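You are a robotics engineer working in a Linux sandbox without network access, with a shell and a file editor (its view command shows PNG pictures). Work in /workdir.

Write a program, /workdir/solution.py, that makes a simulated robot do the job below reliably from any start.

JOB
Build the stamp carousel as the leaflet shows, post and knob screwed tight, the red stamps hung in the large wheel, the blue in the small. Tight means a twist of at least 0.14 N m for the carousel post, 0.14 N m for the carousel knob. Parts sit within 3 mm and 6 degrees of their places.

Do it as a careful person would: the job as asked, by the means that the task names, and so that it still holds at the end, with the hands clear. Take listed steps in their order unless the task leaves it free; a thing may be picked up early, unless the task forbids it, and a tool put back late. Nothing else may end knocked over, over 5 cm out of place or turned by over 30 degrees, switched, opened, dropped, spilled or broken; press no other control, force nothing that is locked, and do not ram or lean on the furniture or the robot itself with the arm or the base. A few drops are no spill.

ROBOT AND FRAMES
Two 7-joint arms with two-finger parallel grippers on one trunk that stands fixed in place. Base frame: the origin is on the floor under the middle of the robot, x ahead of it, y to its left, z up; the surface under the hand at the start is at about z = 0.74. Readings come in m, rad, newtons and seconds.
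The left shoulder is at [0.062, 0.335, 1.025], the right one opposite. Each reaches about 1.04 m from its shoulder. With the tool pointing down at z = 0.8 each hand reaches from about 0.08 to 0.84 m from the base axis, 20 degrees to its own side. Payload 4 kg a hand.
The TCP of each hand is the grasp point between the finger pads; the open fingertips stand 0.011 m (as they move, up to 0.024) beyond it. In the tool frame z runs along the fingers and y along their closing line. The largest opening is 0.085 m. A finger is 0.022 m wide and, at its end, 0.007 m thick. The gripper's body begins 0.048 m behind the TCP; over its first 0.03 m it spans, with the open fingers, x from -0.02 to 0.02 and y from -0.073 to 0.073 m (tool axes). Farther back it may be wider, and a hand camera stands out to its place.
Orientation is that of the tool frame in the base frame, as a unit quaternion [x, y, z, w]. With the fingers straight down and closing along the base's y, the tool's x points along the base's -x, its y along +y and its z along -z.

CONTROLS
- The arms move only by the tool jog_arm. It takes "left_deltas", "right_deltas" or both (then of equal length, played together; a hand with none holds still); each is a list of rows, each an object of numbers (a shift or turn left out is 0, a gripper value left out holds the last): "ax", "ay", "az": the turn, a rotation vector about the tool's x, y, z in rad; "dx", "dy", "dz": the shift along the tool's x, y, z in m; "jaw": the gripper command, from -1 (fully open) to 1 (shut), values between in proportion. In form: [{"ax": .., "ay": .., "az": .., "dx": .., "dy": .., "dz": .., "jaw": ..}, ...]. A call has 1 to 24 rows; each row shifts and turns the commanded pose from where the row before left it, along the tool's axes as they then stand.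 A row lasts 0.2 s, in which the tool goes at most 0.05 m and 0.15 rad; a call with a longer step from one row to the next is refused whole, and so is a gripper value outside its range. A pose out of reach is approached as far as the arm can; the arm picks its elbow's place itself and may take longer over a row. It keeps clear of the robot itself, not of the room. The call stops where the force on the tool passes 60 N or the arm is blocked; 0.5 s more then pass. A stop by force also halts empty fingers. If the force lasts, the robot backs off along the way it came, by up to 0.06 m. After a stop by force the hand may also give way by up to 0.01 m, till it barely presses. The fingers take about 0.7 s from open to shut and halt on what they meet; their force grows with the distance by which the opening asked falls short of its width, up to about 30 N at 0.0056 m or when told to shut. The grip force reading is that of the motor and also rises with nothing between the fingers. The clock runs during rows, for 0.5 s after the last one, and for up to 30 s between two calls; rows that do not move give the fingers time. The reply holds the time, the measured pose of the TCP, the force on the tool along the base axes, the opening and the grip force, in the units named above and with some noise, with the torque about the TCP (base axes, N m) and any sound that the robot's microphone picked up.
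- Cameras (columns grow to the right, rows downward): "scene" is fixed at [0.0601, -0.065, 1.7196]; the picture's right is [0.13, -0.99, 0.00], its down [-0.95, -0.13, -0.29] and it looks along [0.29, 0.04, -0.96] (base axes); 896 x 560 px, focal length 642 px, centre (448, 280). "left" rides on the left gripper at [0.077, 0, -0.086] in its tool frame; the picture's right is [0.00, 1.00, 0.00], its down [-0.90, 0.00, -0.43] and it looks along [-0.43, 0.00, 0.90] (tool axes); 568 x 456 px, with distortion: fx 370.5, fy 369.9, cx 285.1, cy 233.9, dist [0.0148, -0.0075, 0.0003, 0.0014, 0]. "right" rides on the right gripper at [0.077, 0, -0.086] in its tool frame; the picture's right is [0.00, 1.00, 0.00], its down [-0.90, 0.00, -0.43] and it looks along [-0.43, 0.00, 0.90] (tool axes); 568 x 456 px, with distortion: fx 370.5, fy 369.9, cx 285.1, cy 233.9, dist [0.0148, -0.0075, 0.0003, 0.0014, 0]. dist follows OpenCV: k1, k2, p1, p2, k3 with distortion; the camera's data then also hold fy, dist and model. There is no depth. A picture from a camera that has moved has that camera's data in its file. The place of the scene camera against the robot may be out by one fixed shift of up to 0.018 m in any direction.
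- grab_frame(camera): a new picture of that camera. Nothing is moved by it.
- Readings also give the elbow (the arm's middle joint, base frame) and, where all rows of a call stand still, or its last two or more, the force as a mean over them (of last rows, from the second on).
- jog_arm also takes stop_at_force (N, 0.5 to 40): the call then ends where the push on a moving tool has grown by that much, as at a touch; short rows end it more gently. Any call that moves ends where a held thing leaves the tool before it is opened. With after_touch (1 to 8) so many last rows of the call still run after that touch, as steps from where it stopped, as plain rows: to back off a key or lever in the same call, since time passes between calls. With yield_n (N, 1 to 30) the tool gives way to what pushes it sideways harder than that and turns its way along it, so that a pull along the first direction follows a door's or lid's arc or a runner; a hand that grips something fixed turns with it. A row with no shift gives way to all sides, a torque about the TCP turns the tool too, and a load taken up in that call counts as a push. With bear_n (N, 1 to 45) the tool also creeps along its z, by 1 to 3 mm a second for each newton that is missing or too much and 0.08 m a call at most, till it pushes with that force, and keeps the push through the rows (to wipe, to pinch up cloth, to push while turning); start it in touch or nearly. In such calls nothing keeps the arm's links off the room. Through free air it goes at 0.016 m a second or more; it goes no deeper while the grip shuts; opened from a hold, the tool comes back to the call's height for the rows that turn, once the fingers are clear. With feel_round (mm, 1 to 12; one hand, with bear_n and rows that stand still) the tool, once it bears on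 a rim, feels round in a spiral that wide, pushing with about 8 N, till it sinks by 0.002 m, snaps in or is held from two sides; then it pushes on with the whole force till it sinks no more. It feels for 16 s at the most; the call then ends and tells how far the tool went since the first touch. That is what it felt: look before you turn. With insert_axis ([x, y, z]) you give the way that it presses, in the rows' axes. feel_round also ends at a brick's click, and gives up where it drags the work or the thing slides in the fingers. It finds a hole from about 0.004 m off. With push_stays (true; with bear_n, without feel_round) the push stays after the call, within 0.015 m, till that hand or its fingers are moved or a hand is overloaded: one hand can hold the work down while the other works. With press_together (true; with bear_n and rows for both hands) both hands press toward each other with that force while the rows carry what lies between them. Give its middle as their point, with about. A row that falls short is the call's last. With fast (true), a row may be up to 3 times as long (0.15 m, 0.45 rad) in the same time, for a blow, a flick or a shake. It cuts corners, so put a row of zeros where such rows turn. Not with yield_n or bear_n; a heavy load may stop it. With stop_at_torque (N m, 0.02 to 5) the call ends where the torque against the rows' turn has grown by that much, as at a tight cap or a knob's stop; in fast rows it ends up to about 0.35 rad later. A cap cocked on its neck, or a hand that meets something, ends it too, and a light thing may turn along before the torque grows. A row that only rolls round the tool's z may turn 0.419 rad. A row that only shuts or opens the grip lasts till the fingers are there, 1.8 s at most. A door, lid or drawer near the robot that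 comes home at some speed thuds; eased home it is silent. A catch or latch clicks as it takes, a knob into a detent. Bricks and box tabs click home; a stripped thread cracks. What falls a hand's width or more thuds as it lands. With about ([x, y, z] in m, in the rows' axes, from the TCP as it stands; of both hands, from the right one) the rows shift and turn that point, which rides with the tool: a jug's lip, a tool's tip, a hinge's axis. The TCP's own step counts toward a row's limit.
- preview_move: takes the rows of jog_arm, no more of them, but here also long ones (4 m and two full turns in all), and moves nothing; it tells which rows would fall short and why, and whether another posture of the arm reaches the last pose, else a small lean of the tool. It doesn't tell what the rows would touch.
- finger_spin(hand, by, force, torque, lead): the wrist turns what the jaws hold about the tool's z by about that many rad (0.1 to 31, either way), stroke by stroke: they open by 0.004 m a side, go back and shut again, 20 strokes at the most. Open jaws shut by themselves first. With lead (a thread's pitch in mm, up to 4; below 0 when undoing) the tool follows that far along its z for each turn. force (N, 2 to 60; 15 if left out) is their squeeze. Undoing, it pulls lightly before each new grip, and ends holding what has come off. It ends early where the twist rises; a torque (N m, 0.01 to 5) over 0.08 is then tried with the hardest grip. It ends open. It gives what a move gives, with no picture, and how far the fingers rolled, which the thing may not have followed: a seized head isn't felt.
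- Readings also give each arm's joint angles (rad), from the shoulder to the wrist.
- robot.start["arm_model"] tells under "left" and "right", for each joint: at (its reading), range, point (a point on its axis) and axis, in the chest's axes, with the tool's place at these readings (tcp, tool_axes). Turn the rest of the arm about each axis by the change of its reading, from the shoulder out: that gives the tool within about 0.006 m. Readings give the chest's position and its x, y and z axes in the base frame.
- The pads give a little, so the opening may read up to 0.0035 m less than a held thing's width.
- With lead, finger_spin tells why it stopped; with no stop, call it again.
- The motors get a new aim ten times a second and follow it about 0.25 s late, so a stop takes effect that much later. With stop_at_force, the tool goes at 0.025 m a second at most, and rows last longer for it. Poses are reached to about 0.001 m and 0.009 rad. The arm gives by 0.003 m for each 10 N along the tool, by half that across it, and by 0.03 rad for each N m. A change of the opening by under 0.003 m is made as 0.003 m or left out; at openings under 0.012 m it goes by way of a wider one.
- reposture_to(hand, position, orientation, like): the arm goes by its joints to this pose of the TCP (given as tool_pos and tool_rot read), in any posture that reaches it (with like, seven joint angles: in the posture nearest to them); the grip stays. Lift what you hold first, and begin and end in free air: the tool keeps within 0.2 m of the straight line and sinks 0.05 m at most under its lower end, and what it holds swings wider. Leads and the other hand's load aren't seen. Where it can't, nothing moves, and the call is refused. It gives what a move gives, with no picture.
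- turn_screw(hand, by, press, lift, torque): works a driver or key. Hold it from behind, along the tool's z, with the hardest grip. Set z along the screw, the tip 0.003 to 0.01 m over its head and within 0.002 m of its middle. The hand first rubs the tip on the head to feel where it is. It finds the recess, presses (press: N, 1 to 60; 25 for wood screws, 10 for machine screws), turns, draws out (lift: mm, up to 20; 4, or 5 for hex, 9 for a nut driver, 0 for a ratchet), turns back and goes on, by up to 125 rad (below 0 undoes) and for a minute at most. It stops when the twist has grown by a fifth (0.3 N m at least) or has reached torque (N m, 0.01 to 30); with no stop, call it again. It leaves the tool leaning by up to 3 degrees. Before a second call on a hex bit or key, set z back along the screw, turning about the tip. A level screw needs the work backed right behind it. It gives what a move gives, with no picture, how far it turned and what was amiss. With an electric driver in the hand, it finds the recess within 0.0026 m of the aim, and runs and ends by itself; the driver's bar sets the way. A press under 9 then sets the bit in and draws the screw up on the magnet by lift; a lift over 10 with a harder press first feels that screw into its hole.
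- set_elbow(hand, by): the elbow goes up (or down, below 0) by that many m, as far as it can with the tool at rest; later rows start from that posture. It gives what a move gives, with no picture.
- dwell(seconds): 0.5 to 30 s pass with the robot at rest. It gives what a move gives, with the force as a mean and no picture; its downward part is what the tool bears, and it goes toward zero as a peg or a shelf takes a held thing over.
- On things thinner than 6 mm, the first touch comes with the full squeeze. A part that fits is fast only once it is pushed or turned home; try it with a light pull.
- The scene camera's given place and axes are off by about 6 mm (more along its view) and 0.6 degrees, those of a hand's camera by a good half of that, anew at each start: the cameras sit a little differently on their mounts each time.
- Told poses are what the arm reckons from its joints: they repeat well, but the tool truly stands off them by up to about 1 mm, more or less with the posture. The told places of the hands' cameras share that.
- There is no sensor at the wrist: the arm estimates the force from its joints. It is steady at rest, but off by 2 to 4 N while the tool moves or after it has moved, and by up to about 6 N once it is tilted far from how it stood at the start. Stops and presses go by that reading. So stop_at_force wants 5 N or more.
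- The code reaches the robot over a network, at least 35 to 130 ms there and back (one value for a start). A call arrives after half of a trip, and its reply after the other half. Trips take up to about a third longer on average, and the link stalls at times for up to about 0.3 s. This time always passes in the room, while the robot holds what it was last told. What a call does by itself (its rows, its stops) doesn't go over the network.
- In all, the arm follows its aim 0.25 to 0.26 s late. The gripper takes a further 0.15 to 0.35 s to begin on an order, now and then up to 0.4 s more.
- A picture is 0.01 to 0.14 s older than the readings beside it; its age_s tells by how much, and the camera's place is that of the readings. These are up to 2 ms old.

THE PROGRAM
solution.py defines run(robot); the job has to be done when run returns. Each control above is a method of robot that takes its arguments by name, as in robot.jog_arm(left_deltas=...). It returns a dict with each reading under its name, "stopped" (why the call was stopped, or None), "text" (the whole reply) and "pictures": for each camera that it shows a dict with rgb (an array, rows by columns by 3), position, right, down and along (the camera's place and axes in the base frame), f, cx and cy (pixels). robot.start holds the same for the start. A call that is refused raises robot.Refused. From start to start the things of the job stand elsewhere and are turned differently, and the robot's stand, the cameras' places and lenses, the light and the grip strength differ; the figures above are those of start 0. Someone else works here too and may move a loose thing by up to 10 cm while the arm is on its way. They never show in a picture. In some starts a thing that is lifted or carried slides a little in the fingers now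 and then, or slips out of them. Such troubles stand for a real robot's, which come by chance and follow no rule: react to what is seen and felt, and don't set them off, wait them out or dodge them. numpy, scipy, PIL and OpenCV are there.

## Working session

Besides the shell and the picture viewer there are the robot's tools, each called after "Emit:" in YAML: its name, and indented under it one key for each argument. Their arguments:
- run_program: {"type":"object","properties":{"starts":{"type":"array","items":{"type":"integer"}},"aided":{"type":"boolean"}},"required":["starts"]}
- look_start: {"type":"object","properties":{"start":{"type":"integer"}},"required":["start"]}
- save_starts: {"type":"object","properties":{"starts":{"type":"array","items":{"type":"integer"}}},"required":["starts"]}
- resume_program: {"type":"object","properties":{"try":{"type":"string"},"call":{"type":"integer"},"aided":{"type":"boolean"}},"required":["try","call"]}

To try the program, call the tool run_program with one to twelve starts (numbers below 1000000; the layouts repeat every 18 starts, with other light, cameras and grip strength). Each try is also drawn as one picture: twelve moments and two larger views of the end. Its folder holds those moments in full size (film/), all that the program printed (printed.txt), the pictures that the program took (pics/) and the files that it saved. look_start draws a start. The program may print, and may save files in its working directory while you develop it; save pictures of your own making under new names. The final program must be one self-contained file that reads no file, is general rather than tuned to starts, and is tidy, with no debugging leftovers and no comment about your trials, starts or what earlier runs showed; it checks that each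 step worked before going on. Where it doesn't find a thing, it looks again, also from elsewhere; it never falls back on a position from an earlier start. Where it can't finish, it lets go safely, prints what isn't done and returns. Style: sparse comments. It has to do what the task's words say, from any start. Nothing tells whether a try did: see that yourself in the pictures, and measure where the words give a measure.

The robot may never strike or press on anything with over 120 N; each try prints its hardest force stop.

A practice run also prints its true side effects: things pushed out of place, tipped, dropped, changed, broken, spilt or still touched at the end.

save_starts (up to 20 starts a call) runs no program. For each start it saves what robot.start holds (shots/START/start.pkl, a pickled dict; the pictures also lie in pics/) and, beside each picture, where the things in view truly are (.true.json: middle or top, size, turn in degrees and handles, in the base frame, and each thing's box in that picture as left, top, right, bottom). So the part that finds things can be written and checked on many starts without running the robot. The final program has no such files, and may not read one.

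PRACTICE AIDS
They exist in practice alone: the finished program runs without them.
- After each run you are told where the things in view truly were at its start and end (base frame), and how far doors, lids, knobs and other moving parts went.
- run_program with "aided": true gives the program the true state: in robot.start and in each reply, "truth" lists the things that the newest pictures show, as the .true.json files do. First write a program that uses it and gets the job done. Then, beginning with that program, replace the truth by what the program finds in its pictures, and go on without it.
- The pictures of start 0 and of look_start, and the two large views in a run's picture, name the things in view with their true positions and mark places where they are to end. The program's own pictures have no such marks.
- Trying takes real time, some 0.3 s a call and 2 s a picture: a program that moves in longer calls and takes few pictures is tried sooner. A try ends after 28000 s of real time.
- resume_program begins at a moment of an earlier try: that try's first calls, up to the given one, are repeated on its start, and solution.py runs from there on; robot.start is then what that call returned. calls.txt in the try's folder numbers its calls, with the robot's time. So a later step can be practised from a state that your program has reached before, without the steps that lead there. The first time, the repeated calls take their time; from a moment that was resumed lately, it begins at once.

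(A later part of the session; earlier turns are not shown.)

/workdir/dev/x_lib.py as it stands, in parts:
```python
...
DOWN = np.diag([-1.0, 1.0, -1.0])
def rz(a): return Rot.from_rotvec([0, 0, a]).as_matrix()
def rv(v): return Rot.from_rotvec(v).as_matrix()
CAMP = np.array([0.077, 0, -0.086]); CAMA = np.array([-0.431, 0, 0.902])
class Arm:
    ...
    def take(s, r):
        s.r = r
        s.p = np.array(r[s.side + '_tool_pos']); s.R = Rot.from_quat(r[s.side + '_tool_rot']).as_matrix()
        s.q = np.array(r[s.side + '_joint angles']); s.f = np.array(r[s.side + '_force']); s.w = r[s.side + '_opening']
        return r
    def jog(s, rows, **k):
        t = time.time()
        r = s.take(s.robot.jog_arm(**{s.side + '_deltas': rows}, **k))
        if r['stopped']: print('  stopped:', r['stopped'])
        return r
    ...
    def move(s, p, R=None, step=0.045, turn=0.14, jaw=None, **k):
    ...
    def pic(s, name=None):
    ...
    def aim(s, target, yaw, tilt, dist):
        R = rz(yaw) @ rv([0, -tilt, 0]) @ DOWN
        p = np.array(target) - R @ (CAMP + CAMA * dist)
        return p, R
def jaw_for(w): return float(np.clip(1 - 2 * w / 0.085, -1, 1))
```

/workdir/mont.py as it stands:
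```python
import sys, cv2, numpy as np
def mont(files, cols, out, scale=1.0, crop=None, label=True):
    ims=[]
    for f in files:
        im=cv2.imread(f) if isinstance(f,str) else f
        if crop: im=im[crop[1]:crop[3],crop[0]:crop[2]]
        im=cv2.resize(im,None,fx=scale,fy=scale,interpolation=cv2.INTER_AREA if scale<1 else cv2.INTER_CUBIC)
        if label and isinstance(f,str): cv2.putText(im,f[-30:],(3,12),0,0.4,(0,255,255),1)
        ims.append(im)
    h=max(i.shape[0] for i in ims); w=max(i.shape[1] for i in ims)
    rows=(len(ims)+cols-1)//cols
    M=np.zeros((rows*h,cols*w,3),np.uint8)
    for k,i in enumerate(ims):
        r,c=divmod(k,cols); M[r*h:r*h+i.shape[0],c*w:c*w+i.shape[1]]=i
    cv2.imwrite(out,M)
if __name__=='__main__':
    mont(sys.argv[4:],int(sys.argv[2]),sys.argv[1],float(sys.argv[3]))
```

View /workdir/view/m0.png

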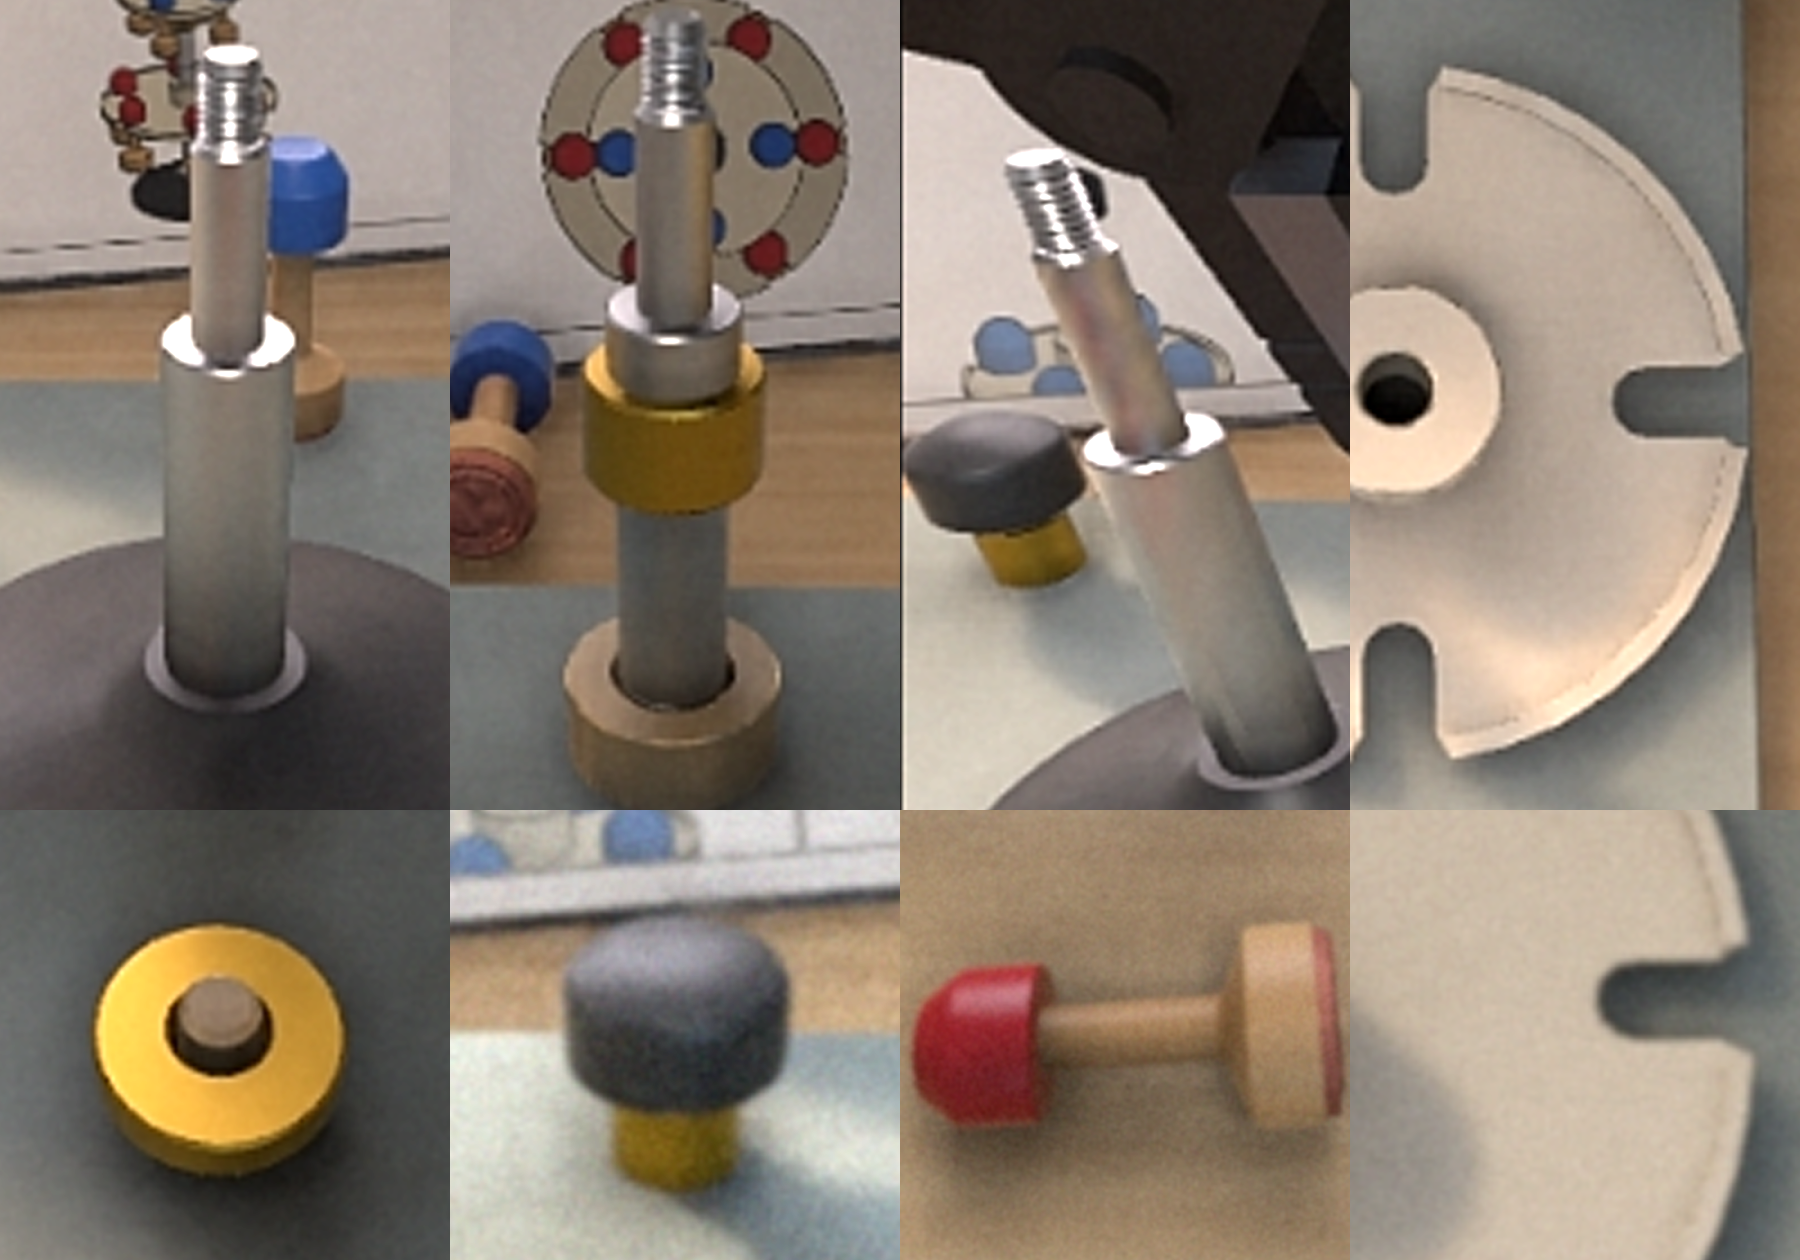

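```bash
cd /workdir; cat > dev/x_kin.py <<'E'
class Chain:
    def __init__(s, model, chest):
        s.q0 = np.array(model['at']); s.lim = np.array(model['range'])
        s.pt = np.array(model['point']) + chest; s.ax = np.array(model['axis']); s.ax /= np.linalg.norm(s.ax, axis=1)[:, None]
        s.tcp = np.array(model['tcp']) + chest; s.R = Rot.from_matrix(np.array(model['tool_axes']).T).as_matrix()
    def fk(s, q):
        Rs = Rot.from_rotvec(s.ax * (q - s.q0)[:, None]).as_matrix()
        R, t = np.eye(3), np.zeros(3); pts, axs = [], []
        for i in range(7):
            p = R @ s.pt[i] + t; pts.append(p); axs.append(R @ s.ax[i])
            R = R @ Rs[i]; t = p - R @ s.pt[i]
        return R @ s.tcp + t, R @ s.R, np.array(pts), np.array(axs)
    def ik(s, p, R, q, it=60):
        q = np.array(q, float)
        for k in range(it):
            p1, R1, pts, axs = s.fk(q)
            e = np.r_[p - p1, 0.3 * Rot.from_matrix(R @ R1.T).as_rotvec()]
            if np.linalg.norm(e) < 2e-4: return q
            J = np.c_[np.cross(axs, p1 - pts), 0.3 * axs].T
            free = np.ones(7)
            for _ in range(2):
                Jf = J * free
                dq = Jf.T @ np.linalg.solve(Jf @ Jf.T + 1e-4 * np.eye(6), e)
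                hit = ((q <= s.lim[:, 0] + 0.101) & (dq < 0)) | ((q >= s.lim[:, 1] - 0.101) & (dq > 0))
                if not hit.any(): break
                free[hit] = 0
            q = np.clip(q + dq * min(1, 0.4 / (abs(dq).max() + 1e-9)), s.lim[:, 0] + 0.1, s.lim[:, 1] - 0.1)
        return None
E
cat > t1.py <<'E'
exec(open('dev/x_lib.py').read()); exec(open('dev/x_kin.py').read())
import glob
st=pickle.load(open('shots/0/start.pkl','rb'))
ch={k:Chain(st['arm_model'][k],np.array(st['chest position'])) for k in('left','right')}
fs=sorted(glob.glob('runs/004_start0/*.pkl'),key=lambda f:int(f.split('_')[-1][:-4]))
for i,f in enumerate(fs):
    P=pickle.load(open(f,'rb')); c=ch['right' if i<12 else 'left']
    p,R,_,_=c.fk(P['q'])
    Rc=np.array([P['right'],P['down'],P['along']])
    print(i,(p-P['tp'])*1000,Rot.from_matrix(R@P['tR'].T).as_rotvec(),'cam',P['tR'].T@(P['position']-P['tp'])*1000,P['tR'].T@P['along'],P['tR'].T@P['right'],P['age_s'])
E
python3 t1.py
```

```text
0 [ 0.2584 -0.7598 -0.3408] [ 0.0007 -0.0006  0.0006] cam [ 77.3794  -1.2457 -84.6605] [-0.4309  0.0035  0.9024] [ 0.0027  1.     -0.0025] 0.025
1 [-0.0057  0.2784  0.1957] [-0.0008 -0.0012 -0.0021] cam [ 77.4283  -0.8666 -85.2238] [-0.4311  0.      0.9023] [0.0001 1.     0.    ] 0.039
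2 [1.1683 0.1708 0.3812] [ 0.0002 -0.0009 -0.001 ] cam [ 77.0834  -1.1588 -85.2362] [-0.4307  0.0005  0.9025] [ 0.0011  1.     -0.    ] 0.036
3 [-0.0645  0.178   0.3213] [ 0.0008 -0.0011  0.0003] cam [ 77.1235  -0.9901 -85.1671] [-0.4316 -0.0009  0.9021] [0.0008 1.     0.0013] 0.035
4 [0.1323 0.6053 0.1486] [ 0.0008 -0.0012  0.    ] cam [ 77.4071  -1.038  -85.3213] [-0.4311  0.0004  0.9023] [-0.0008  1.     -0.0007] 0.029
5 [0.21   0.7227 0.3351] [ 0.0003 -0.0012 -0.0009] cam [ 77.8837  -1.3005 -85.4394] [-0.4306 -0.0009  0.9026] [-0.0002  1.      0.001 ] 0.031
6 [ 0.1144  0.1965 -0.0022] [0.0012 0.0012 0.0002] cam [ 76.6786  -1.5067 -85.4212] [-0.429  -0.0008  0.9033] [0.0001 1.     0.001 ] 0.054
7 [0.4513 0.3986 0.3687] [-0.0002 -0.0023  0.0013] cam [ 77.1311  -1.2118 -85.4584] [-0.4311  0.0003  0.9023] [0.0017 1.     0.0004] 0.028
8 [-0.1041 -0.0573 -0.1856] [-0.0001  0.0028  0.0008] cam [ 77.2708  -1.3959 -85.3701] [-0.4281  0.      0.9037] [ 0.0001  1.     -0.    ] 0.055
9 [ 0.1472 -0.2293 -0.3155] [ 0.0006 -0.0013 -0.0002] cam [ 77.008   -0.7289 -84.7816] [-0.4333 -0.0012  0.9012] [0.0006 1.     0.0017] 0.038
10 [0.4108 0.3712 0.5895] [ 0.0002 -0.0029  0.0006] cam [ 77.311   -1.2258 -85.5944] [-0.4312  0.0007  0.9023] [ 0.0005  1.     -0.0005] 0.055
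11 [-0.1109 -0.5215  0.107 ] [-0.0021  0.0004 -0.0022] cam [ 77.4205  -1.1091 -85.5349] [-0.4298 -0.0014  0.903 ] [0.     1.     0.0015] 0.043
12 [-0.3437  0.0569  0.1373] [ 0.0012 -0.0001 -0.0008] cam [ 78.5481   0.7394 -85.8617] [-0.4332 -0.0036  0.9013] [-0.0019  1.      0.0031] 0.025
13 [-0.277   0.4432 -0.2791] [ 0.0023 -0.0012 -0.0006] cam [ 78.1716   0.3387 -86.5997] [-0.4312 -0.0006  0.9023] [-0.0007  1.      0.0004] 0.042
14 [ 0.3912 -0.1828  0.2069] [-0.0019 -0.0002  0.0001] cam [ 77.2806   0.2996 -87.069 ] [-0.4297 -0.0002  0.903 ] [0.0008 1.     0.0005] 0.04
15 [-0.0201  0.2034 -0.5888] [-0.0002  0.0007 -0.0001] cam [ 76.9845   0.306  -86.2494] [-0.4315  0.0004  0.9021] [ 0.0008  1.     -0.    ] 0.046
16 [-0.2417  0.4886 -0.3866] [0.0024 0.0009 0.001 ] cam [ 77.4527  -0.5572 -87.0273] [-0.4296  0.0002  0.903 ] [0.0006 1.     0.0001] 0.03
17 [ 0.0478 -0.0171 -0.1654] [-0.0001 -0.0006  0.0009] cam [ 78.2035   0.6593 -87.2192] [-0.4312  0.0004  0.9023] [ 0.0002  1.     -0.0004] 0.051
18 [-0.0003 -0.7878  0.2411] [-0.0028 -0.0004 -0.0011] cam [ 77.9288   0.0844 -86.161 ] [-0.4293  0.0006  0.9032] [ 0.0001  1.     -0.0006] 0.043
19 [-0.287   0.7793  0.0303] [0.0013 0.0004 0.002 ] cam [ 77.4146   0.4515 -86.794 ] [-0.43   -0.0023  0.9028] [0.0004 1.     0.0028] 0.03
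20 [-0.4966 -0.285   0.0122] [ 0.0002  0.0013 -0.0021] cam [ 77.5128   0.1312 -86.812 ] [-0.43    0.0002  0.9028] [0.0007 1.     0.0002] 0.027
21 [-0.3385 -0.0096 -0.0399] [-0.0003  0.0019 -0.0017] cam [ 77.0258   0.1935 -86.2336] [-0.4312  0.0008  0.9023] [-0.0003  1.     -0.001 ] 0.044
22 [-0.0373 -0.3785  0.0666] [-0.     -0.0007 -0.0014] cam [ 77.1921   0.3296 -86.1859] [-0.4317 -0.001   0.9021] [-0.0016  1.      0.0004] 0.025
23 [-0.3447 -0.048  -0.198 ] [-0.0005 -0.0007  0.0005] cam [ 77.6884   0.4269 -86.5754] [-0.4316  0.      0.9021] [0.0005 1.     0.0001] 0.026
```

```bash
cd /workdir; cat > dev/e2.py <<'E'
def run(robot):
    import datetime
    W = lambda: datetime.datetime.now().strftime('%M:%S.%f')[:-4]
    L, Rr = Arm(robot, 'left'), Arm(robot, 'right')
    def show(a, tag):
        print(tag, W(), a.r['time'], a.p * 1000, Rot.from_matrix(a.R @ DOWN.T).as_rotvec() * 1000, a.f, a.w)
    Rr.move([0.35, -0.35, 1.05])
    L.move([0.47, 0.17, 0.92]); show(L, 'moved')
    for i in range(3):
        L.take(robot.dwell(seconds=0.5)); show(L, 'dwell')
    for i in range(3):
        P = L.pic(); print('pic', W(), P['position'] * 1000, P['along'], P['right'])
    for i in range(4):
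        L.jog([{}]); show(L, 'zero')
    for i in range(4):
        L.jog([{'dx': 0.0005}]); show(L, 'dx.5')
    for i in range(4):
        L.jog([{'dy': 0.0005}, {}, {}]); show(L, 'dy.5')
    for i in range(3):
        L.jog([{'dz': 0.002}, {}, {}]); show(L, 'dz2')
    k = 0
    for yaw in (0, 1.2, 2.4, 3.4, 1.8, 0.6):
        for tilt in (0.0,):
            p, R = L.aim([0.471, 0.17, 0.76], yaw, tilt, 0.25)
            L.move(p, R); L.take(robot.dwell(seconds=0.5)); L.pic(f'calL_{k}'); k += 1
    L.move([0.49, 0.17, 0.86], DOWN)
    L.move([0.42, 0.17, 0.82], DOWN)
    for w in (0.085, 0.07, 0.05, 0.035, 0.028, 0.022, 0.01, 0.0):
        L.jog([{'jaw': jaw_for(w)}]); show(L, f'jaw {w}'); L.pic(f'finL_{int(w*1000)}')
    L.move([0.42, 0.12, 0.82], DOWN)
    L.move([0.36, 0.12, 0.80], DOWN)
    r = L.move([0.36, 0.12, 0.76], DOWN, step=0.002, stop_at_force=6); print(r['text'])
    L.take(robot.dwell(seconds=1)); show(L, 'touch')
    L.move([0.36, 0.12, 1.0], DOWN)
    L.move([0.40, 0.12, 1.05], DOWN, jaw=-1)
    print(robot.preview_move(left_deltas=[{'dx': -0.6}])['text'])
    print(robot.preview_move(left_deltas=[{'dx': -0.01}]).keys())
    # look at the left hand with the right camera
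    for j, (yaw, w) in enumerate([(0, 0.085), (np.pi / 2, 0.085), (np.pi / 2, 0.035), (np.pi / 2, 0.022)]):
        L.move([0.45, 0.14, 1.0], rz(yaw) @ DOWN, jaw=jaw_for(w))
        if j == 0:
            p, R = Rr.aim([0.45, 0.14, 1.1], np.pi / 2 - 0.05, 0.9, 0.42)
            p, R = Rr.aim([0.45, 0.14, 1.1], 0, 0, 0.42)
            R = rv([1.2, 0, 0]) @ rz(-np.pi / 2) @ DOWN @ rv([0, 0, 0])
            R = rv([1.9, 0, 0]) @ rz(-np.pi / 2) @ DOWN
            p = np.array([0.45, 0.14, 1.1]) - R @ (CAMP + CAMA * 0.42)
            Rr.move([0.45, -0.2, 1.1], rz(-np.pi / 2) @ DOWN)
            Rr.move(p, R)
        L.take(robot.dwell(seconds=0.5)); Rr.take(L.r)
        P = Rr.pic(f'hand_{j}')
        pickle.dump((L.p, L.R, L.w), open(f'hand_{j}.pose', 'wb'))
    print(W())
E
cat dev/x_lib.py dev/e2.py > solution.py
```

```text
(no output)
```

Emit:
run_program:
  starts: [3]

```text
start 3: the program ran to its end; ended at 82 s after 81 calls; force stops 0; side effects: none; picture: runs/005_start3/film.png
truly, at the start (base frame, m): brass washer middle [0.538, -0.085, 0.759], turned -90.0 degrees; large wheel middle [0.571, 0.27, 0.76], turned -90.0 degrees; red knob stamp middle [0.468, 0.299, 0.78], turned 97.0 degrees; red knob stamp middle [0.379, 0.229, 0.78], turned 145.0 degrees; red knob stamp middle [0.428, -0.013, 0.78], turned -155.0 degrees; red knob stamp middle [0.475, 0.393, 0.771], turned -170.0 degrees; red knob stamp middle [0.532, -0.031, 0.78], turned -127.0 degrees; red knob stamp middle [0.63, -0.013, 0.78], turned -158.0 degrees; brass washer middle [0.478, -0.085, 0.759], turned -90.0 degrees; small wheel middle [0.501, -0.195, 0.76], turned 4.0 degrees; blue knob stamp middle [0.395, 0.112, 0.78], turned -171.0 degrees; blue knob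 stamp middle [0.394, -0.077, 0.78], turned -46.0 degrees; blue knob stamp middle [0.358, -0.009, 0.78], turned 177.0 degrees; blue knob stamp middle [0.338, -0.23, 0.771], turned 39.0 degrees; carousel post middle [0.613, -0.08, 0.806], turned 90.0 degrees; carousel knob middle [0.636, 0.055, 0.765], turned -36.0 degrees
truly, at the end (base frame, m): brass washer middle [0.538, -0.085, 0.759], turned -90.0 degrees; large wheel middle [0.571, 0.27, 0.76], turned -90.0 degrees; red knob stamp middle [0.468, 0.299, 0.78], turned 97.0 degrees; red knob stamp middle [0.379, 0.229, 0.78], turned 145.0 degrees; red knob stamp middle [0.428, -0.013, 0.78], turned -155.0 degrees; red knob stamp middle [0.475, 0.393, 0.771], turned -170.0 degrees; red knob stamp middle [0.532, -0.031, 0.78], turned -127.0 degrees; red knob stamp middle [0.63, -0.013, 0.78], turned -158.0 degrees; brass washer middle [0.478, -0.085, 0.759], turned -90.0 degrees; small wheel middle [0.501, -0.195, 0.76], turned 4.0 degrees; blue knob stamp middle [0.355, 0.096, 0.756], turned 58.0 degrees; blue knob stamp middle [0.394, -0.077, 0.78], turned -46.0 degrees; blue knob stamp middle [0.358, -0.009, 0.78], turned 177.0 degrees; blue knob stamp middle [0.338, -0.23, 0.771], turned 39.0 degrees; carousel post middle [0.613, -0.08, 0.806], turned 90.0 degrees; carousel knob middle [0.636, 0.055, 0.765], turned -36.0 degrees
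195, 0.773]
left_tool_rot: [-0.002, 1.0, 0.0, -0.001]
left_force: [0.8, -0.6, 1.9]
left_torque: [0.1, 0.09, 0.16]
left_opening: 0.0
left_grasp_force: 16.3
left_joint angles: [0.044, 0.801, -0.831, 2.1, 0.979, 0.693, 1.59]
left_elbow: [0.3591, 0.324, 1.321]
right_tool_pos: [0.3495, -0.35, 1.0502]
right_tool_rot: [0.0, 1.0, 0.0, 0.001]
right_force: [0.1, 1.8, -1.5]
right_torque: [-0.14, -0.2, 0.05]
right_opening: 0.0852
right_grasp_force: 0.0
right_joint angles: [-1.414, 0.4, -1.763, 1.85, 0.4, 1.386, 2.698]
right_elbow: [0.072, -0.488, 1.4152]
left joints allow a turn about the tool's z of: [1.745, -6.283]
chest position: [-0.0, -0.0, 1.0247]
chest axes: [[1.0, 0.0, 0.0], [0.0, 1.0, 0.0], [0.0, 0.0, 1.0]]
stopped in row 17 (left hand): the force on the tool changed by as much as was asked; the commanded pose now lies on the row's line, as far along as the tool got
touch 10:39.66 61.3 [359.3 119.7 773. ] [0. 0. 4.] [ 1.  -0.5  1.5] 0.0
left t=63.1 to [0.36 0.12 1.  ] err [0.7 0.  0. ] ang [ 0.002 -0.004  0.006] q [-0.291  0.473 -1.285  1.772  0.471  1.262  2.033] f [ 1.1 -0.8  0.7] w 0.0
left t=64.2 to [0.4  0.12 1.05] err [ 0.3 -0.9 -0.3] ang [0.    0.    0.002] q [-0.264  0.496 -1.267  1.56   0.476  1.438  2.11 ] f [0.7 0.  1.2] w 0.0848
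left hand would fall short: row 1 (row 1: joint 4, 6 at its end (1 is at the shoulder); short by 0.32 m and 0.0 rad; no clear posture reaches the last pose from here)
dict_keys(['stopped', 'text', 'every row is in reach', 'pictures'])
left t=65.3 to [0.45 0.14 1.  ] err [ 0.5  0.9 -0.6] ang [ 0.    -0.002  0.   ] q [-0.264  0.613 -1.189  1.569  0.576  1.358  2.154] f [1.7 0.2 2. ] w 0.0848
right t=68.4 to [ 0.45 -0.2   1.1 ] err [ 1.   0.2 -1.1] ang [ 0.0057 -0.0028  0.0057] q [-0.312  0.37  -0.942  1.388  0.298  1.538  0.958] f [ 0.9  1.3 -0.2] w 0.0852
right t=72.0 to [ 0.45   -0.1707  1.1038] err [-1.2     0.3431 -0.362 ] ang [-0.0083 -0.001  -0.0062] q [-1.063  1.494 -1.365  1.955 -0.67   0.878  2.201] f [ 3.1  1.3 -2.2] w 0.0852
left t=76.2 to [0.45 0.14 1.  ] err [-0.1 -0.7 -0.1] ang [-0.     -0.0028 -0.0071] q [-0.068  0.449 -0.771  1.574  0.323  1.253  0.808] f [ 1.3 -0.3  1.4] w 0.0848
left t=78.8 to [0.45 0.14 1.  ] err [0.8 0.2 0. ] ang [-0.     -0.0028 -0.0028] q [-0.07   0.45  -0.771  1.573  0.323  1.255  0.813] f [ 1.2 -0.7  1.8] w 0.0355
left t=81.3 to [0.45 0.14 1.  ] err [-0.7 -0.5 -0.4] ang [-0.0028  0.0057  0.0057] q [-0.066  0.443 -0.773  1.581  0.328  1.248  0.813] f [ 0.7 -0.5  1.7] w 0.0224
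11:03.55
```

```bash
cd /workdir; head -52 runs/005_start3/printed.txt | cut -c1-170;  python3 -c "
from mont import mont
import glob
d='runs/005_start3/'
mont([d+f'finL_{w}.png' for w in (85,35,22,0)]+[d+f'hand_{j}.png' for j in range(4)],4,'view/m0.png',0.85)"
```

```text
right t=1.6 to [ 0.35 -0.35  1.05] err [-0.7  0.   0.2] ang [-0.002  0.004 -0.   ] q [-1.424  0.4   -1.772  1.854  0.4    1.381  2.7  ] f [-1.6  2.1 -1.2] w 0.0852
left t=3.0 to [0.47 0.17 0.92] err [ 0.  -0.2 -0.4] ang [-0.006  0.     0.   ] q [-0.29   0.709 -1.1    1.696  0.684  1.175  2.145] f [1.5 0.4 0.6] w 0.0852
moved 09:24.02 3.0 [470.  169.8 919.6] [6. 0. 0.] [1.5 0.4 0.6] 0.0852
dwell 09:24.68 4.1 [469.9 169.6 919.6] [2. 0. 0.] [0.7 0.9 0.4] 0.0852
dwell 09:25.42 5.1 [469.9 169.6 919.6] [2. 0. 0.] [0.7 0.9 0.4] 0.0852
dwell 09:26.87 6.2 [469.9 169.6 919.6] [2. 0. 0.] [0.8 1.  0.4] 0.0852
pic 09:27.72 [ 392.6  169.  1006. ] [ 0.4316  0.0025 -0.9021] [-0.0011  1.      0.0021]
pic 09:28.47 [ 392.6  169.  1006. ] [ 0.4316  0.0025 -0.9021] [-0.0012  1.      0.0021]
pic 09:29.24 [ 392.6  169.  1006. ] [ 0.4315  0.0025 -0.9021] [-0.0012  1.      0.0021]
zero 09:29.83 7.2 [469.9 169.6 919.6] [2. 0. 0.] [0.7 0.9 0.5] 0.0852
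zero 09:30.39 8.0 [469.9 169.6 919.5] [2. 0. 0.] [0.8 0.9 0.3] 0.0852
zero 09:30.98 8.8 [469.9 169.6 919.5] [2. 0. 0.] [0.8 0.8 0.4] 0.0852
zero 09:31.51 9.6 [469.9 169.6 919.6] [2. 0. 0.] [0.6 0.9 0.3] 0.0852
dx.5 09:32.17 10.4 [469.9 169.6 919.6] [2. 0. 0.] [0.7 0.9 0.3] 0.0852
dx.5 09:33.57 11.1 [469.9 169.6 919.5] [2. 0. 0.] [0.6 1.  0.2] 0.0852
dx.5 09:34.13 11.9 [468.6 170.2 919.5] [ 0. -2.  0.] [ 0.4 -0.3  0.1] 0.0852
dx.5 09:34.95 12.7 [468.6 170.2 919.5] [2. 0. 0.] [ 0.4 -0.3  0.2] 0.0852
dy.5 09:35.71 13.9 [468.6 170.2 919.5] [2. 0. 0.] [ 0.4 -0.4  0.2] 0.0852
dy.5 09:36.49 15.1 [468.1 171.4 919.6] [ 2. -2.  0.] [ 0.3 -0.6  0.3] 0.0852
dy.5 09:37.55 16.2 [468.1 171.4 919.6] [2. 0. 0.] [ 0.3 -0.5  0.3] 0.0852
dy.5 09:39.28 17.4 [467.7 172.2 919.6] [2. 0. 0.] [ 1.6 -0.6  0.3] 0.0852
dz2 09:40.40 18.6 [468.1 171.8 918.1] [0. 0. 0.] [ 1.9 -1.   1.6] 0.0852
dz2 09:41.56 19.7 [468. 172. 916.] [2. 0. 0.] [ 0.7 -0.8  2.9] 0.0852
dz2 09:42.70 20.9 [468.1 171.9 914.1] [2. 0. 0.] [ 0.7 -0.9  2.3] 0.0852
left t=21.7 to [0.4402 0.17   0.8995] err [0.25 0.3  0.1 ] ang [-0.004  0.004  0.   ] q [-0.298  0.686 -1.096  1.822  0.698  1.08   2.079] f [1.8 0.3 1. ] w 0.0852
left t=25.3 to [0.4599 0.1413 0.8995] err [ 0.6425 -0.3398  0.6   ] ang [ 0.0011 -0.0017 -0.0038] q [-0.051  0.597 -0.747  1.724  0.468  1.007  1.075] f [ 0.1 -0.3 -0.1] 
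left t=28.8 to [0.4937 0.1492 0.8995] err [-0.1749  0.0705 -0.3   ] ang [-0.003   0.0033 -0.0095] q [ 0.12   0.571 -0.422  1.641  0.274  0.988  0.099] f [-0.8  0.5  1. ] 
left t=32.2 to [0.5007 0.1779 0.8995] err [-0.029  -0.1579 -0.2   ] ang [ 0.0079  0.001  -0.0022] q [ 0.22   0.529 -0.157  1.662  0.089  0.956 -0.667] f [ 1.1 -1.5  0.9] 
left t=36.3 to [0.478  0.1401 0.8995] err [0.0135 0.1458 0.5   ] ang [-0.0019  0.0041 -0.0018] q [ 0.042  0.583 -0.586  1.676  0.374  0.995  0.583] f [ 0.4 -0.3  1.7] w 0
left t=39.9 to [0.4456 0.1526 0.8995] err [-0.7209  0.3628 -0.5   ] ang [ 0.0012 -0.0038  0.0077] q [-0.183  0.635 -0.941  1.784  0.588  1.035  1.569] f [0.7 0.2 0.7] w 0
left t=42.6 to [0.49 0.17 0.86] err [ 0.6 -0.3 -0.1] ang [-0.002 -0.002  0.   ] q [-0.241  0.819 -1.011  1.71   0.782  1.073  2.11 ] f [ 1.2 -1.4  1.6] w 0.0852
left t=43.6 to [0.42 0.17 0.82] err [-1.   0.6  0.7] ang [-0.004  0.004 -0.004] q [-0.211  0.77  -0.962  1.979  0.855  0.866  1.908] f [ 1.2 -0.1  2.3] w 0.0852
jaw 0.085 10:09.00 44.4 [419.  170.2 820.6] [4. 0. 4.] [ 1.  -1.4  2.2] 0.0852
jaw 0.07 10:11.28 45.6 [419.  170.1 820.6] [2. 0. 4.] [ 0.9 -1.4  2.2] 0.0704
jaw 0.05 10:13.28 47.1 [419.  170.1 820.6] [2. 0. 4.] [ 0.8 -1.4  2.2] 0.0503
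jaw 0.035 10:15.23 48.5 [419.  170.1 820.6] [2. 0. 4.] [ 1.  -1.3  2.2] 0.0352
jaw 0.028 10:17.73 49.8 [419.1 170.1 820.6] [2. 0. 4.] [ 1.  -1.5  2.3] 0.0284
jaw 0.022 10:19.61 51.0 [419.1 170.1 820.6] [2. 0. 4.] [ 1.  -1.3  2.2] 0.0224
jaw 0.01 10:21.85 52.3 [419.  170.1 820.6] [2. 0. 4.] [ 0.9 -1.4  2.2] 0.0104
jaw 0.0 10:23.97 53.6 [419.1 170.1 820.6] [2. 0. 4.] [ 0.8 -1.6  2.4] 0.0
left t=54.7 to [0.42 0.12 0.82] err [ 0.5 -0.4 -0.3] ang [-0.002  0.     0.006] q [-0.075  0.803 -0.948  1.897  0.841  0.902  1.848] f [ 0.9 -0.3  0.6] w 0.0
left t=55.8 to [0.36 0.12 0.8 ] err [-0.6  0.3  0.2] ang [ 0.006  0.006 -0.004] q [-0.009  0.75  -0.902  2.093  0.908  0.744  1.651] f [1.8 0.5 1.5] w 0.0
  stopped: stopped in row 17 (left hand): the force on the tool changed by as much as was asked; the commanded pose now lies on the row's line, as far along as the tool g
left t=59.8 to [0.36 0.12 0.76] err [-0.9 -0.5 13. ] ang [ 0.    -0.002 -0.004] q [ 0.044  0.801 -0.831  2.1    0.979  0.693  1.59 ] f [ 0.8 -0.6  1.9] w 0.0
time: 59.8
left_tool_pos: [0.3591, 0.1195, 0.773]
left_tool_rot: [-0.002, 1.0, 0.0, -0.001]
left_force: [0.8, -0.6, 1.9]
left_torque: [0.1, 0.09, 0.16]
left_opening: 0.0
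left_grasp_force: 16.3
left_joint angles: [0.044, 0.801, -0.831, 2.1, 0.979, 0.693, 1.59]
```

View /workdir/view/m0.png

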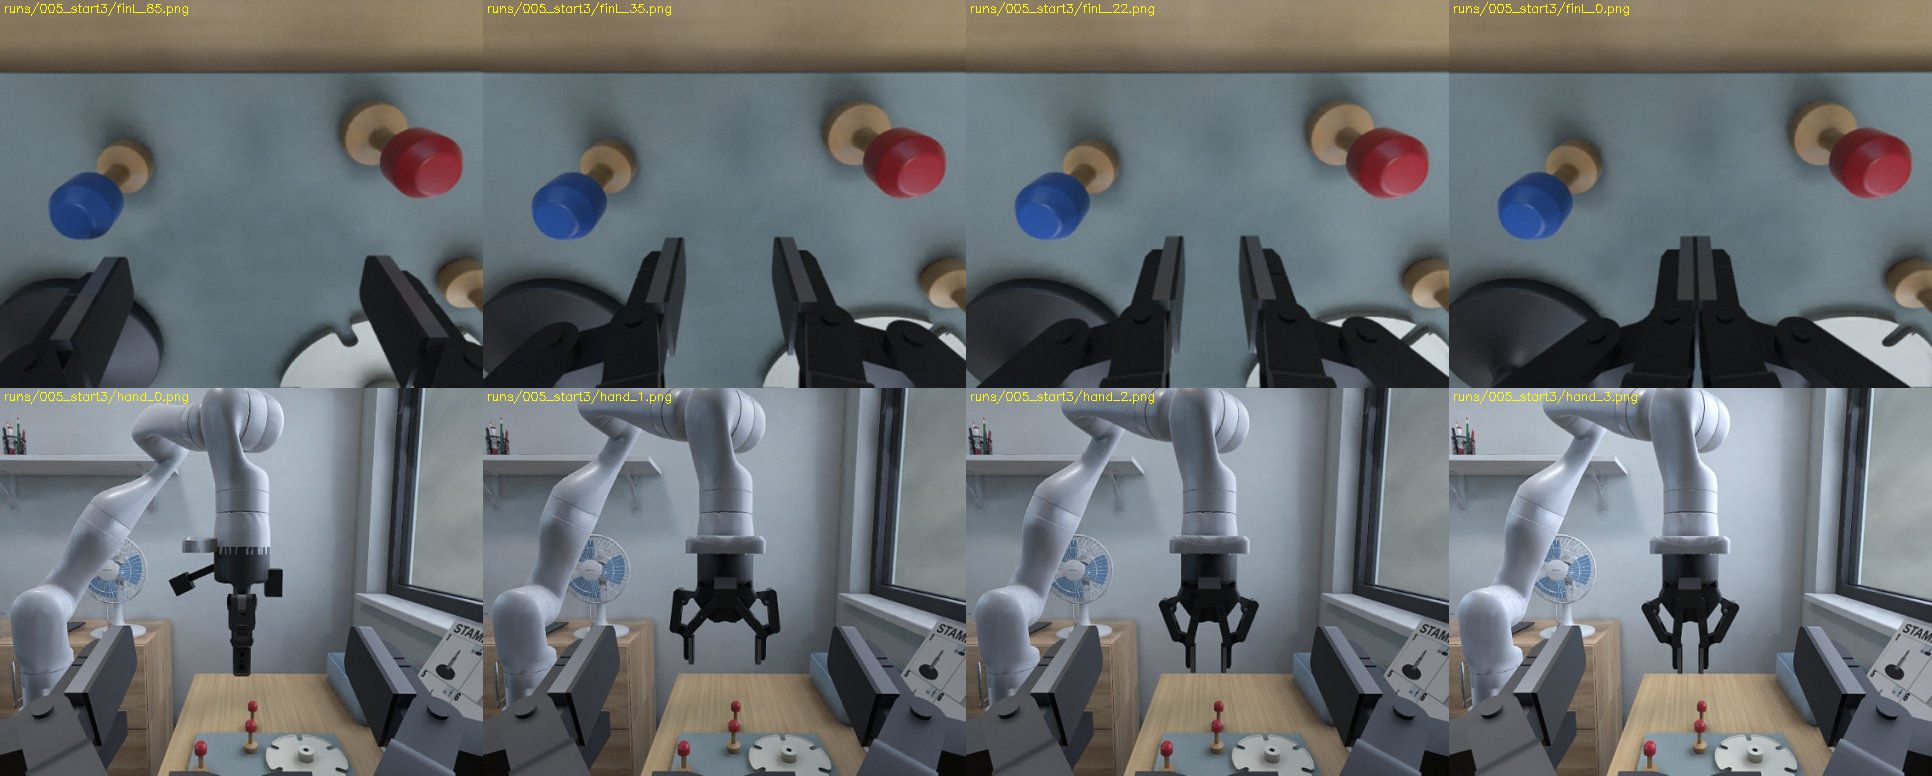

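```bash
cd /workdir; cat > dev/e3.py <<'E'
def run(robot):
    L, Rr = Arm(robot, 'left'), Arm(robot, 'right')
    k = [0]
    def shot(a, name, p, R):
        a.move(p, R); a.take(robot.dwell(seconds=0.5)); a.pic(f'{name}_{a.side[0]}{k[0]}'); k[0] += 1
    L.move([0.35, 0.42, 1.08])
    B = [0.52, 0.065, 0.78]
    Rr.move([0.48, -0.15, 1.0])
    for yaw, tilt, d in [(0, -0.3, 0.32), (0, 0.2, 0.32), (-1.0, 0, 0.3), (-2.0, -0.1, 0.3), (-3.0, 0, 0.3), (-1.5, -0.2, 0.4)]:
        shot(Rr, 'cal', *Rr.aim([0.52, -0.12, 0.76], yaw, tilt, d))
    Rr.move([0.48, -0.15, 1.0], DOWN)
    for tgt, name, d in [([0.613, -0.08, 0.82], 'post', 0.17), ([0.52, 0.065, 0.82], 'base', 0.17)]:
        for tilt in (0.5, 0.8):
            p, R = Rr.aim(tgt, 0.5, tilt, d + 0.04); p[2] = max(p[2], 0.89)
            shot(Rr, name, p, R)
    Rr.move([0.48, -0.15, 1.0], DOWN)
    # camera on the upper side, low views from the right
    for tgt, name in [([0.501, -0.195, 0.765], 'small'), ([0.338, -0.23, 0.775], 'blue')]:
        p, R = Rr.aim(tgt, 0, -0.3, 0.16); p[2] = max(p[2], 0.85); shot(Rr, name, p, R)
    Rr.move([0.42, -0.35, 0.95], DOWN)
    for tgt, name in [([0.501, -0.195, 0.765], 'small'), ([0.338, -0.23, 0.775], 'blue')]:
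        for tilt in (0.4, 0.75):
            p, R = Rr.aim(tgt, 0.9, tilt, 0.2); p[2] = max(p[2], 0.85); shot(Rr, name, p, R)
    Rr.move([0.35, -0.35, 1.05], DOWN)
    L.move([0.48, 0.25, 1.0])
    for yaw, tilt, d in [(0, -0.3, 0.32), (0, 0.2, 0.32), (1.0, 0, 0.3), (2.0, -0.1, 0.3), (3.0, 0, 0.3), (1.5, -0.2, 0.4)]:
        shot(L, 'cal', *L.aim([0.53, 0.2, 0.76], yaw, tilt, d))
    L.move([0.48, 0.25, 1.0], DOWN)
    p, R = L.aim([0.571, 0.27, 0.76], 0, -0.3, 0.18); p[2] = max(p[2], 0.85); shot(L, 'large', p, R)
    L.move([0.58, 0.12, 0.93], DOWN)
    p, R = L.aim([0.636, 0.055, 0.77], -0.9, 0.5, 0.2); p[2] = max(p[2], 0.87); shot(L, 'knob', p, R)
    L.move([0.5, 0.3, 0.95], DOWN)
    for tilt in (0.4, 0.75):
        p, R = L.aim([0.475, 0.393, 0.775], -0.6, tilt, 0.18); p[2] = max(p[2], 0.85); shot(L, 'red', p, R)
    L.move([0.5, 0.3, 0.95], DOWN)
    L.move([0.53, 0.26, 0.84], DOWN)
    for w in (0.085, 0.06, 0.04, 0.028, 0.022, 0.0):
        L.jog([{'jaw': jaw_for(w)}]); L.pic(f'finL_{int(w*1000)}')
    L.move([0.5, 0.3, 0.95], DOWN, jaw=-1)
E
cat dev/x_lib.py dev/e3.py > solution.py
```

```text
(no output)
```

Emit:
run_program:
  starts: [3]
  aided: true

```text
start 3: the program ran to its end; ended at 118 s after 103 calls; force stops 0; side effects: none; picture: runs/006_start3/film.png
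truly, at the start (base frame, m): brass washer middle [0.538, -0.085, 0.759], turned -90.0 degrees; large wheel middle [0.571, 0.27, 0.76], turned -90.0 degrees; red knob stamp middle [0.468, 0.299, 0.78], turned 97.0 degrees; red knob stamp middle [0.379, 0.229, 0.78], turned 145.0 degrees; red knob stamp middle [0.428, -0.013, 0.78], turned -155.0 degrees; red knob stamp middle [0.475, 0.393, 0.771], turned -170.0 degrees; red knob stamp middle [0.532, -0.031, 0.78], turned -127.0 degrees; red knob stamp middle [0.63, -0.013, 0.78], turned -158.0 degrees; brass washer middle [0.478, -0.085, 0.759], turned -90.0 degrees; small wheel middle [0.501, -0.195, 0.76], turned 4.0 degrees; blue knob stamp middle [0.395, 0.112, 0.78], turned -171.0 degrees; blue knob stamp middle [0.394, -0.077, 0.78], turned -46.0 degrees; blue knob stamp middle [0.358, -0.009, 0.78], turned 177.0 degrees; blue knob stamp middle [0.338, -0.23, 0.771], turned 39.0 degrees; carousel post middle [0.613, -0.08, 0.806], turned 90.0 degrees; carousel knob middle [0.636, 0.055, 0.765], turned -36.0 degrees
truly, at the end (base frame, m): brass washer middle [0.538, -0.085, 0.759], turned -90.0 degrees; large wheel middle [0.571, 0.27, 0.76], turned -90.0 degrees; red knob stamp middle [0.468, 0.299, 0.78], turned 97.0 degrees; red knob stamp middle [0.379, 0.229, 0.78], turned 145.0 degrees; red knob stamp middle [0.428, -0.013, 0.78], turned -155.0 degrees; red knob stamp middle [0.475, 0.393, 0.771], turned -170.0 degrees; red knob stamp middle [0.532, -0.031, 0.78], turned -127.0 degrees; red knob stamp middle [0.63, -0.013, 0.78], turned -158.0 degrees; brass washer middle [0.478, -0.085, 0.759], turned -90.0 degrees; small wheel middle [0.501, -0.195, 0.76], turned 4.0 degrees; blue knob stamp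 middle [0.395, 0.112, 0.78], turned -171.0 degrees; blue knob stamp middle [0.394, -0.077, 0.78], turned -46.0 degrees; blue knob stamp middle [0.358, -0.009, 0.78], turned 177.0 degrees; blue knob stamp middle [0.338, -0.23, 0.771], turned 39.0 degrees; carousel post middle [0.613, -0.08, 0.806], turned 90.0 degrees; carousel knob middle [0.636, 0.055, 0.765], turned -36.0 degrees
    0.9465] err [ 0.364   0.7    -0.0978] ang [ 0.0004 -0.0017 -0.004 ] q [-0.531  0.504 -1.29   1.984  0.759  0.979  2.025] f [2.2 0.7 1.3] w 0.0852
left t=74.7 to [0.5017 0.156  0.9446] err [-0.1422 -0.9911  0.6   ] ang [-0.0018 -0.001  -0.0016] q [-0.159  0.656 -0.904  1.536  0.536  1.216  1.306] f [0.  1.1 0.5] w 0.0852
left t=78.8 to [0.544  0.1694 0.9489] err [-0.0865 -1.139  -0.6991] ang [-0.0012 -0.0017  0.0011] q [-0.136  0.614 -0.688  1.484  0.351  1.107  0.552] f [ 1.7  0.8 -0.2] w 0.0852
left t=82.2 to [0.5818 0.1926 0.9446] err [0.2234 0.1806 0.2   ] ang [ 0.0024  0.0058 -0.0015] q [ 0.052  0.653 -0.365  1.309  0.234  1.213 -0.29 ] f [ 1.6 -1.   1. ] w 0.0852
left t=86.1 to [0.5272 0.1612 1.0483] err [0.452  0.3066 0.9247] ang [0.0014 0.0017 0.003 ] q [-0.274  0.567 -0.883  1.3    0.253  1.372  1.1  ] f [0.9 0.7 1.2] w 0.0852
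left t=90.1 to [0.48 0.25 1.  ] err [-0.6 -1.1 -0.1] ang [-0.004  0.    -0.002] q [-0.555  0.63  -1.255  1.59   0.611  1.374  2.372] f [ 0.1 -1.5  1.1] w 0.0852
left t=91.7 to [0.593 0.27  0.85 ] err [-0.0118  0.     -1.2   ] ang [ 0.0073 -0.0033 -0.0052] q [-0.264  1.14  -0.984  1.021  0.723  1.614  2.602] f [1.4 0.4 2.7] w 0.0852
left t=94.3 to [0.58 0.12 0.93] err [0.3 0.2 0. ] ang [-0.01   0.     0.002] q [-0.07   0.913 -1.038  1.215  0.77   1.414  2.253] f [1.2 0.5 1.6] w 0.0852
left t=96.8 to [0.6028 0.0968 0.87  ] err [-0.3486 -1.576   0.9   ] ang [0.0033 0.0013 0.0017] q [-0.408  1.028 -1.239  1.719  1.201  0.723  2.834] f [ 1.9 -0.1  1.6] w 0.0852
left t=100.3 to [0.5  0.3  0.95] err [-0.2  0.7 -0.3] ang [-0.002  0.002  0.   ] q [-0.639  0.714 -1.208  1.648  0.696  1.276  2.438] f [ 1.2 -0.5  2. ] w 0.0852
left t=102.1 to [0.45   0.4101 0.85  ] err [ 0.2831 -0.0918 -0.7   ] ang [0.008  0.0046 0.0023] q [-1.326  0.993 -1.417  2.182  1.211  0.735  2.988] f [ 1.6 -0.2  2.7] w 0.0852
left t=104.4 to [0.4317 0.4226 0.85  ] err [-0.2911 -0.3292  0.9   ] ang [-0.0072 -0.0042  0.0021] q [-1.648  1.239 -1.459  2.34   1.47   0.522  3.053] f [3.4 1.1 1.8] w 0.0852
left t=107.9 to [0.5  0.3  0.95] err [-0.8 -0.5  0.9] ang [0.002 0.002 0.   ] q [-0.663  0.761 -1.29   1.648  0.752  1.319  2.386] f [1.3 1.1 1.7] w 0.0852
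left t=109.2 to [0.53 0.26 0.84] err [-0.1  0.7 -0.2] ang [0.002 0.    0.002] q [-0.466  0.935 -1.101  1.679  0.916  1.127  2.239] f [1.1 0.3 1.4] w 0.0852
left t=118.3 to [0.5  0.3  0.95] err [0.  0.6 0.1] ang [0.004 0.002 0.002] q [-0.661  0.761 -1.283  1.646  0.75   1.314  2.395] f [ 0.7 -0.5  0.9] w 0.0848
```

```bash
cd /workdir; python3 -c "
from mont import mont
import glob,re
d='runs/006_start3/'
fs=[f for f in glob.glob(d+'*_[lr]*.png')]
fs.sort(key=lambda f:int(re.findall(r'(\d+).png',f)[0]))
mont(fs+[d+'finL_28.png'],6,'view/m0.png',0.55)"
```

```text
(no output)
```

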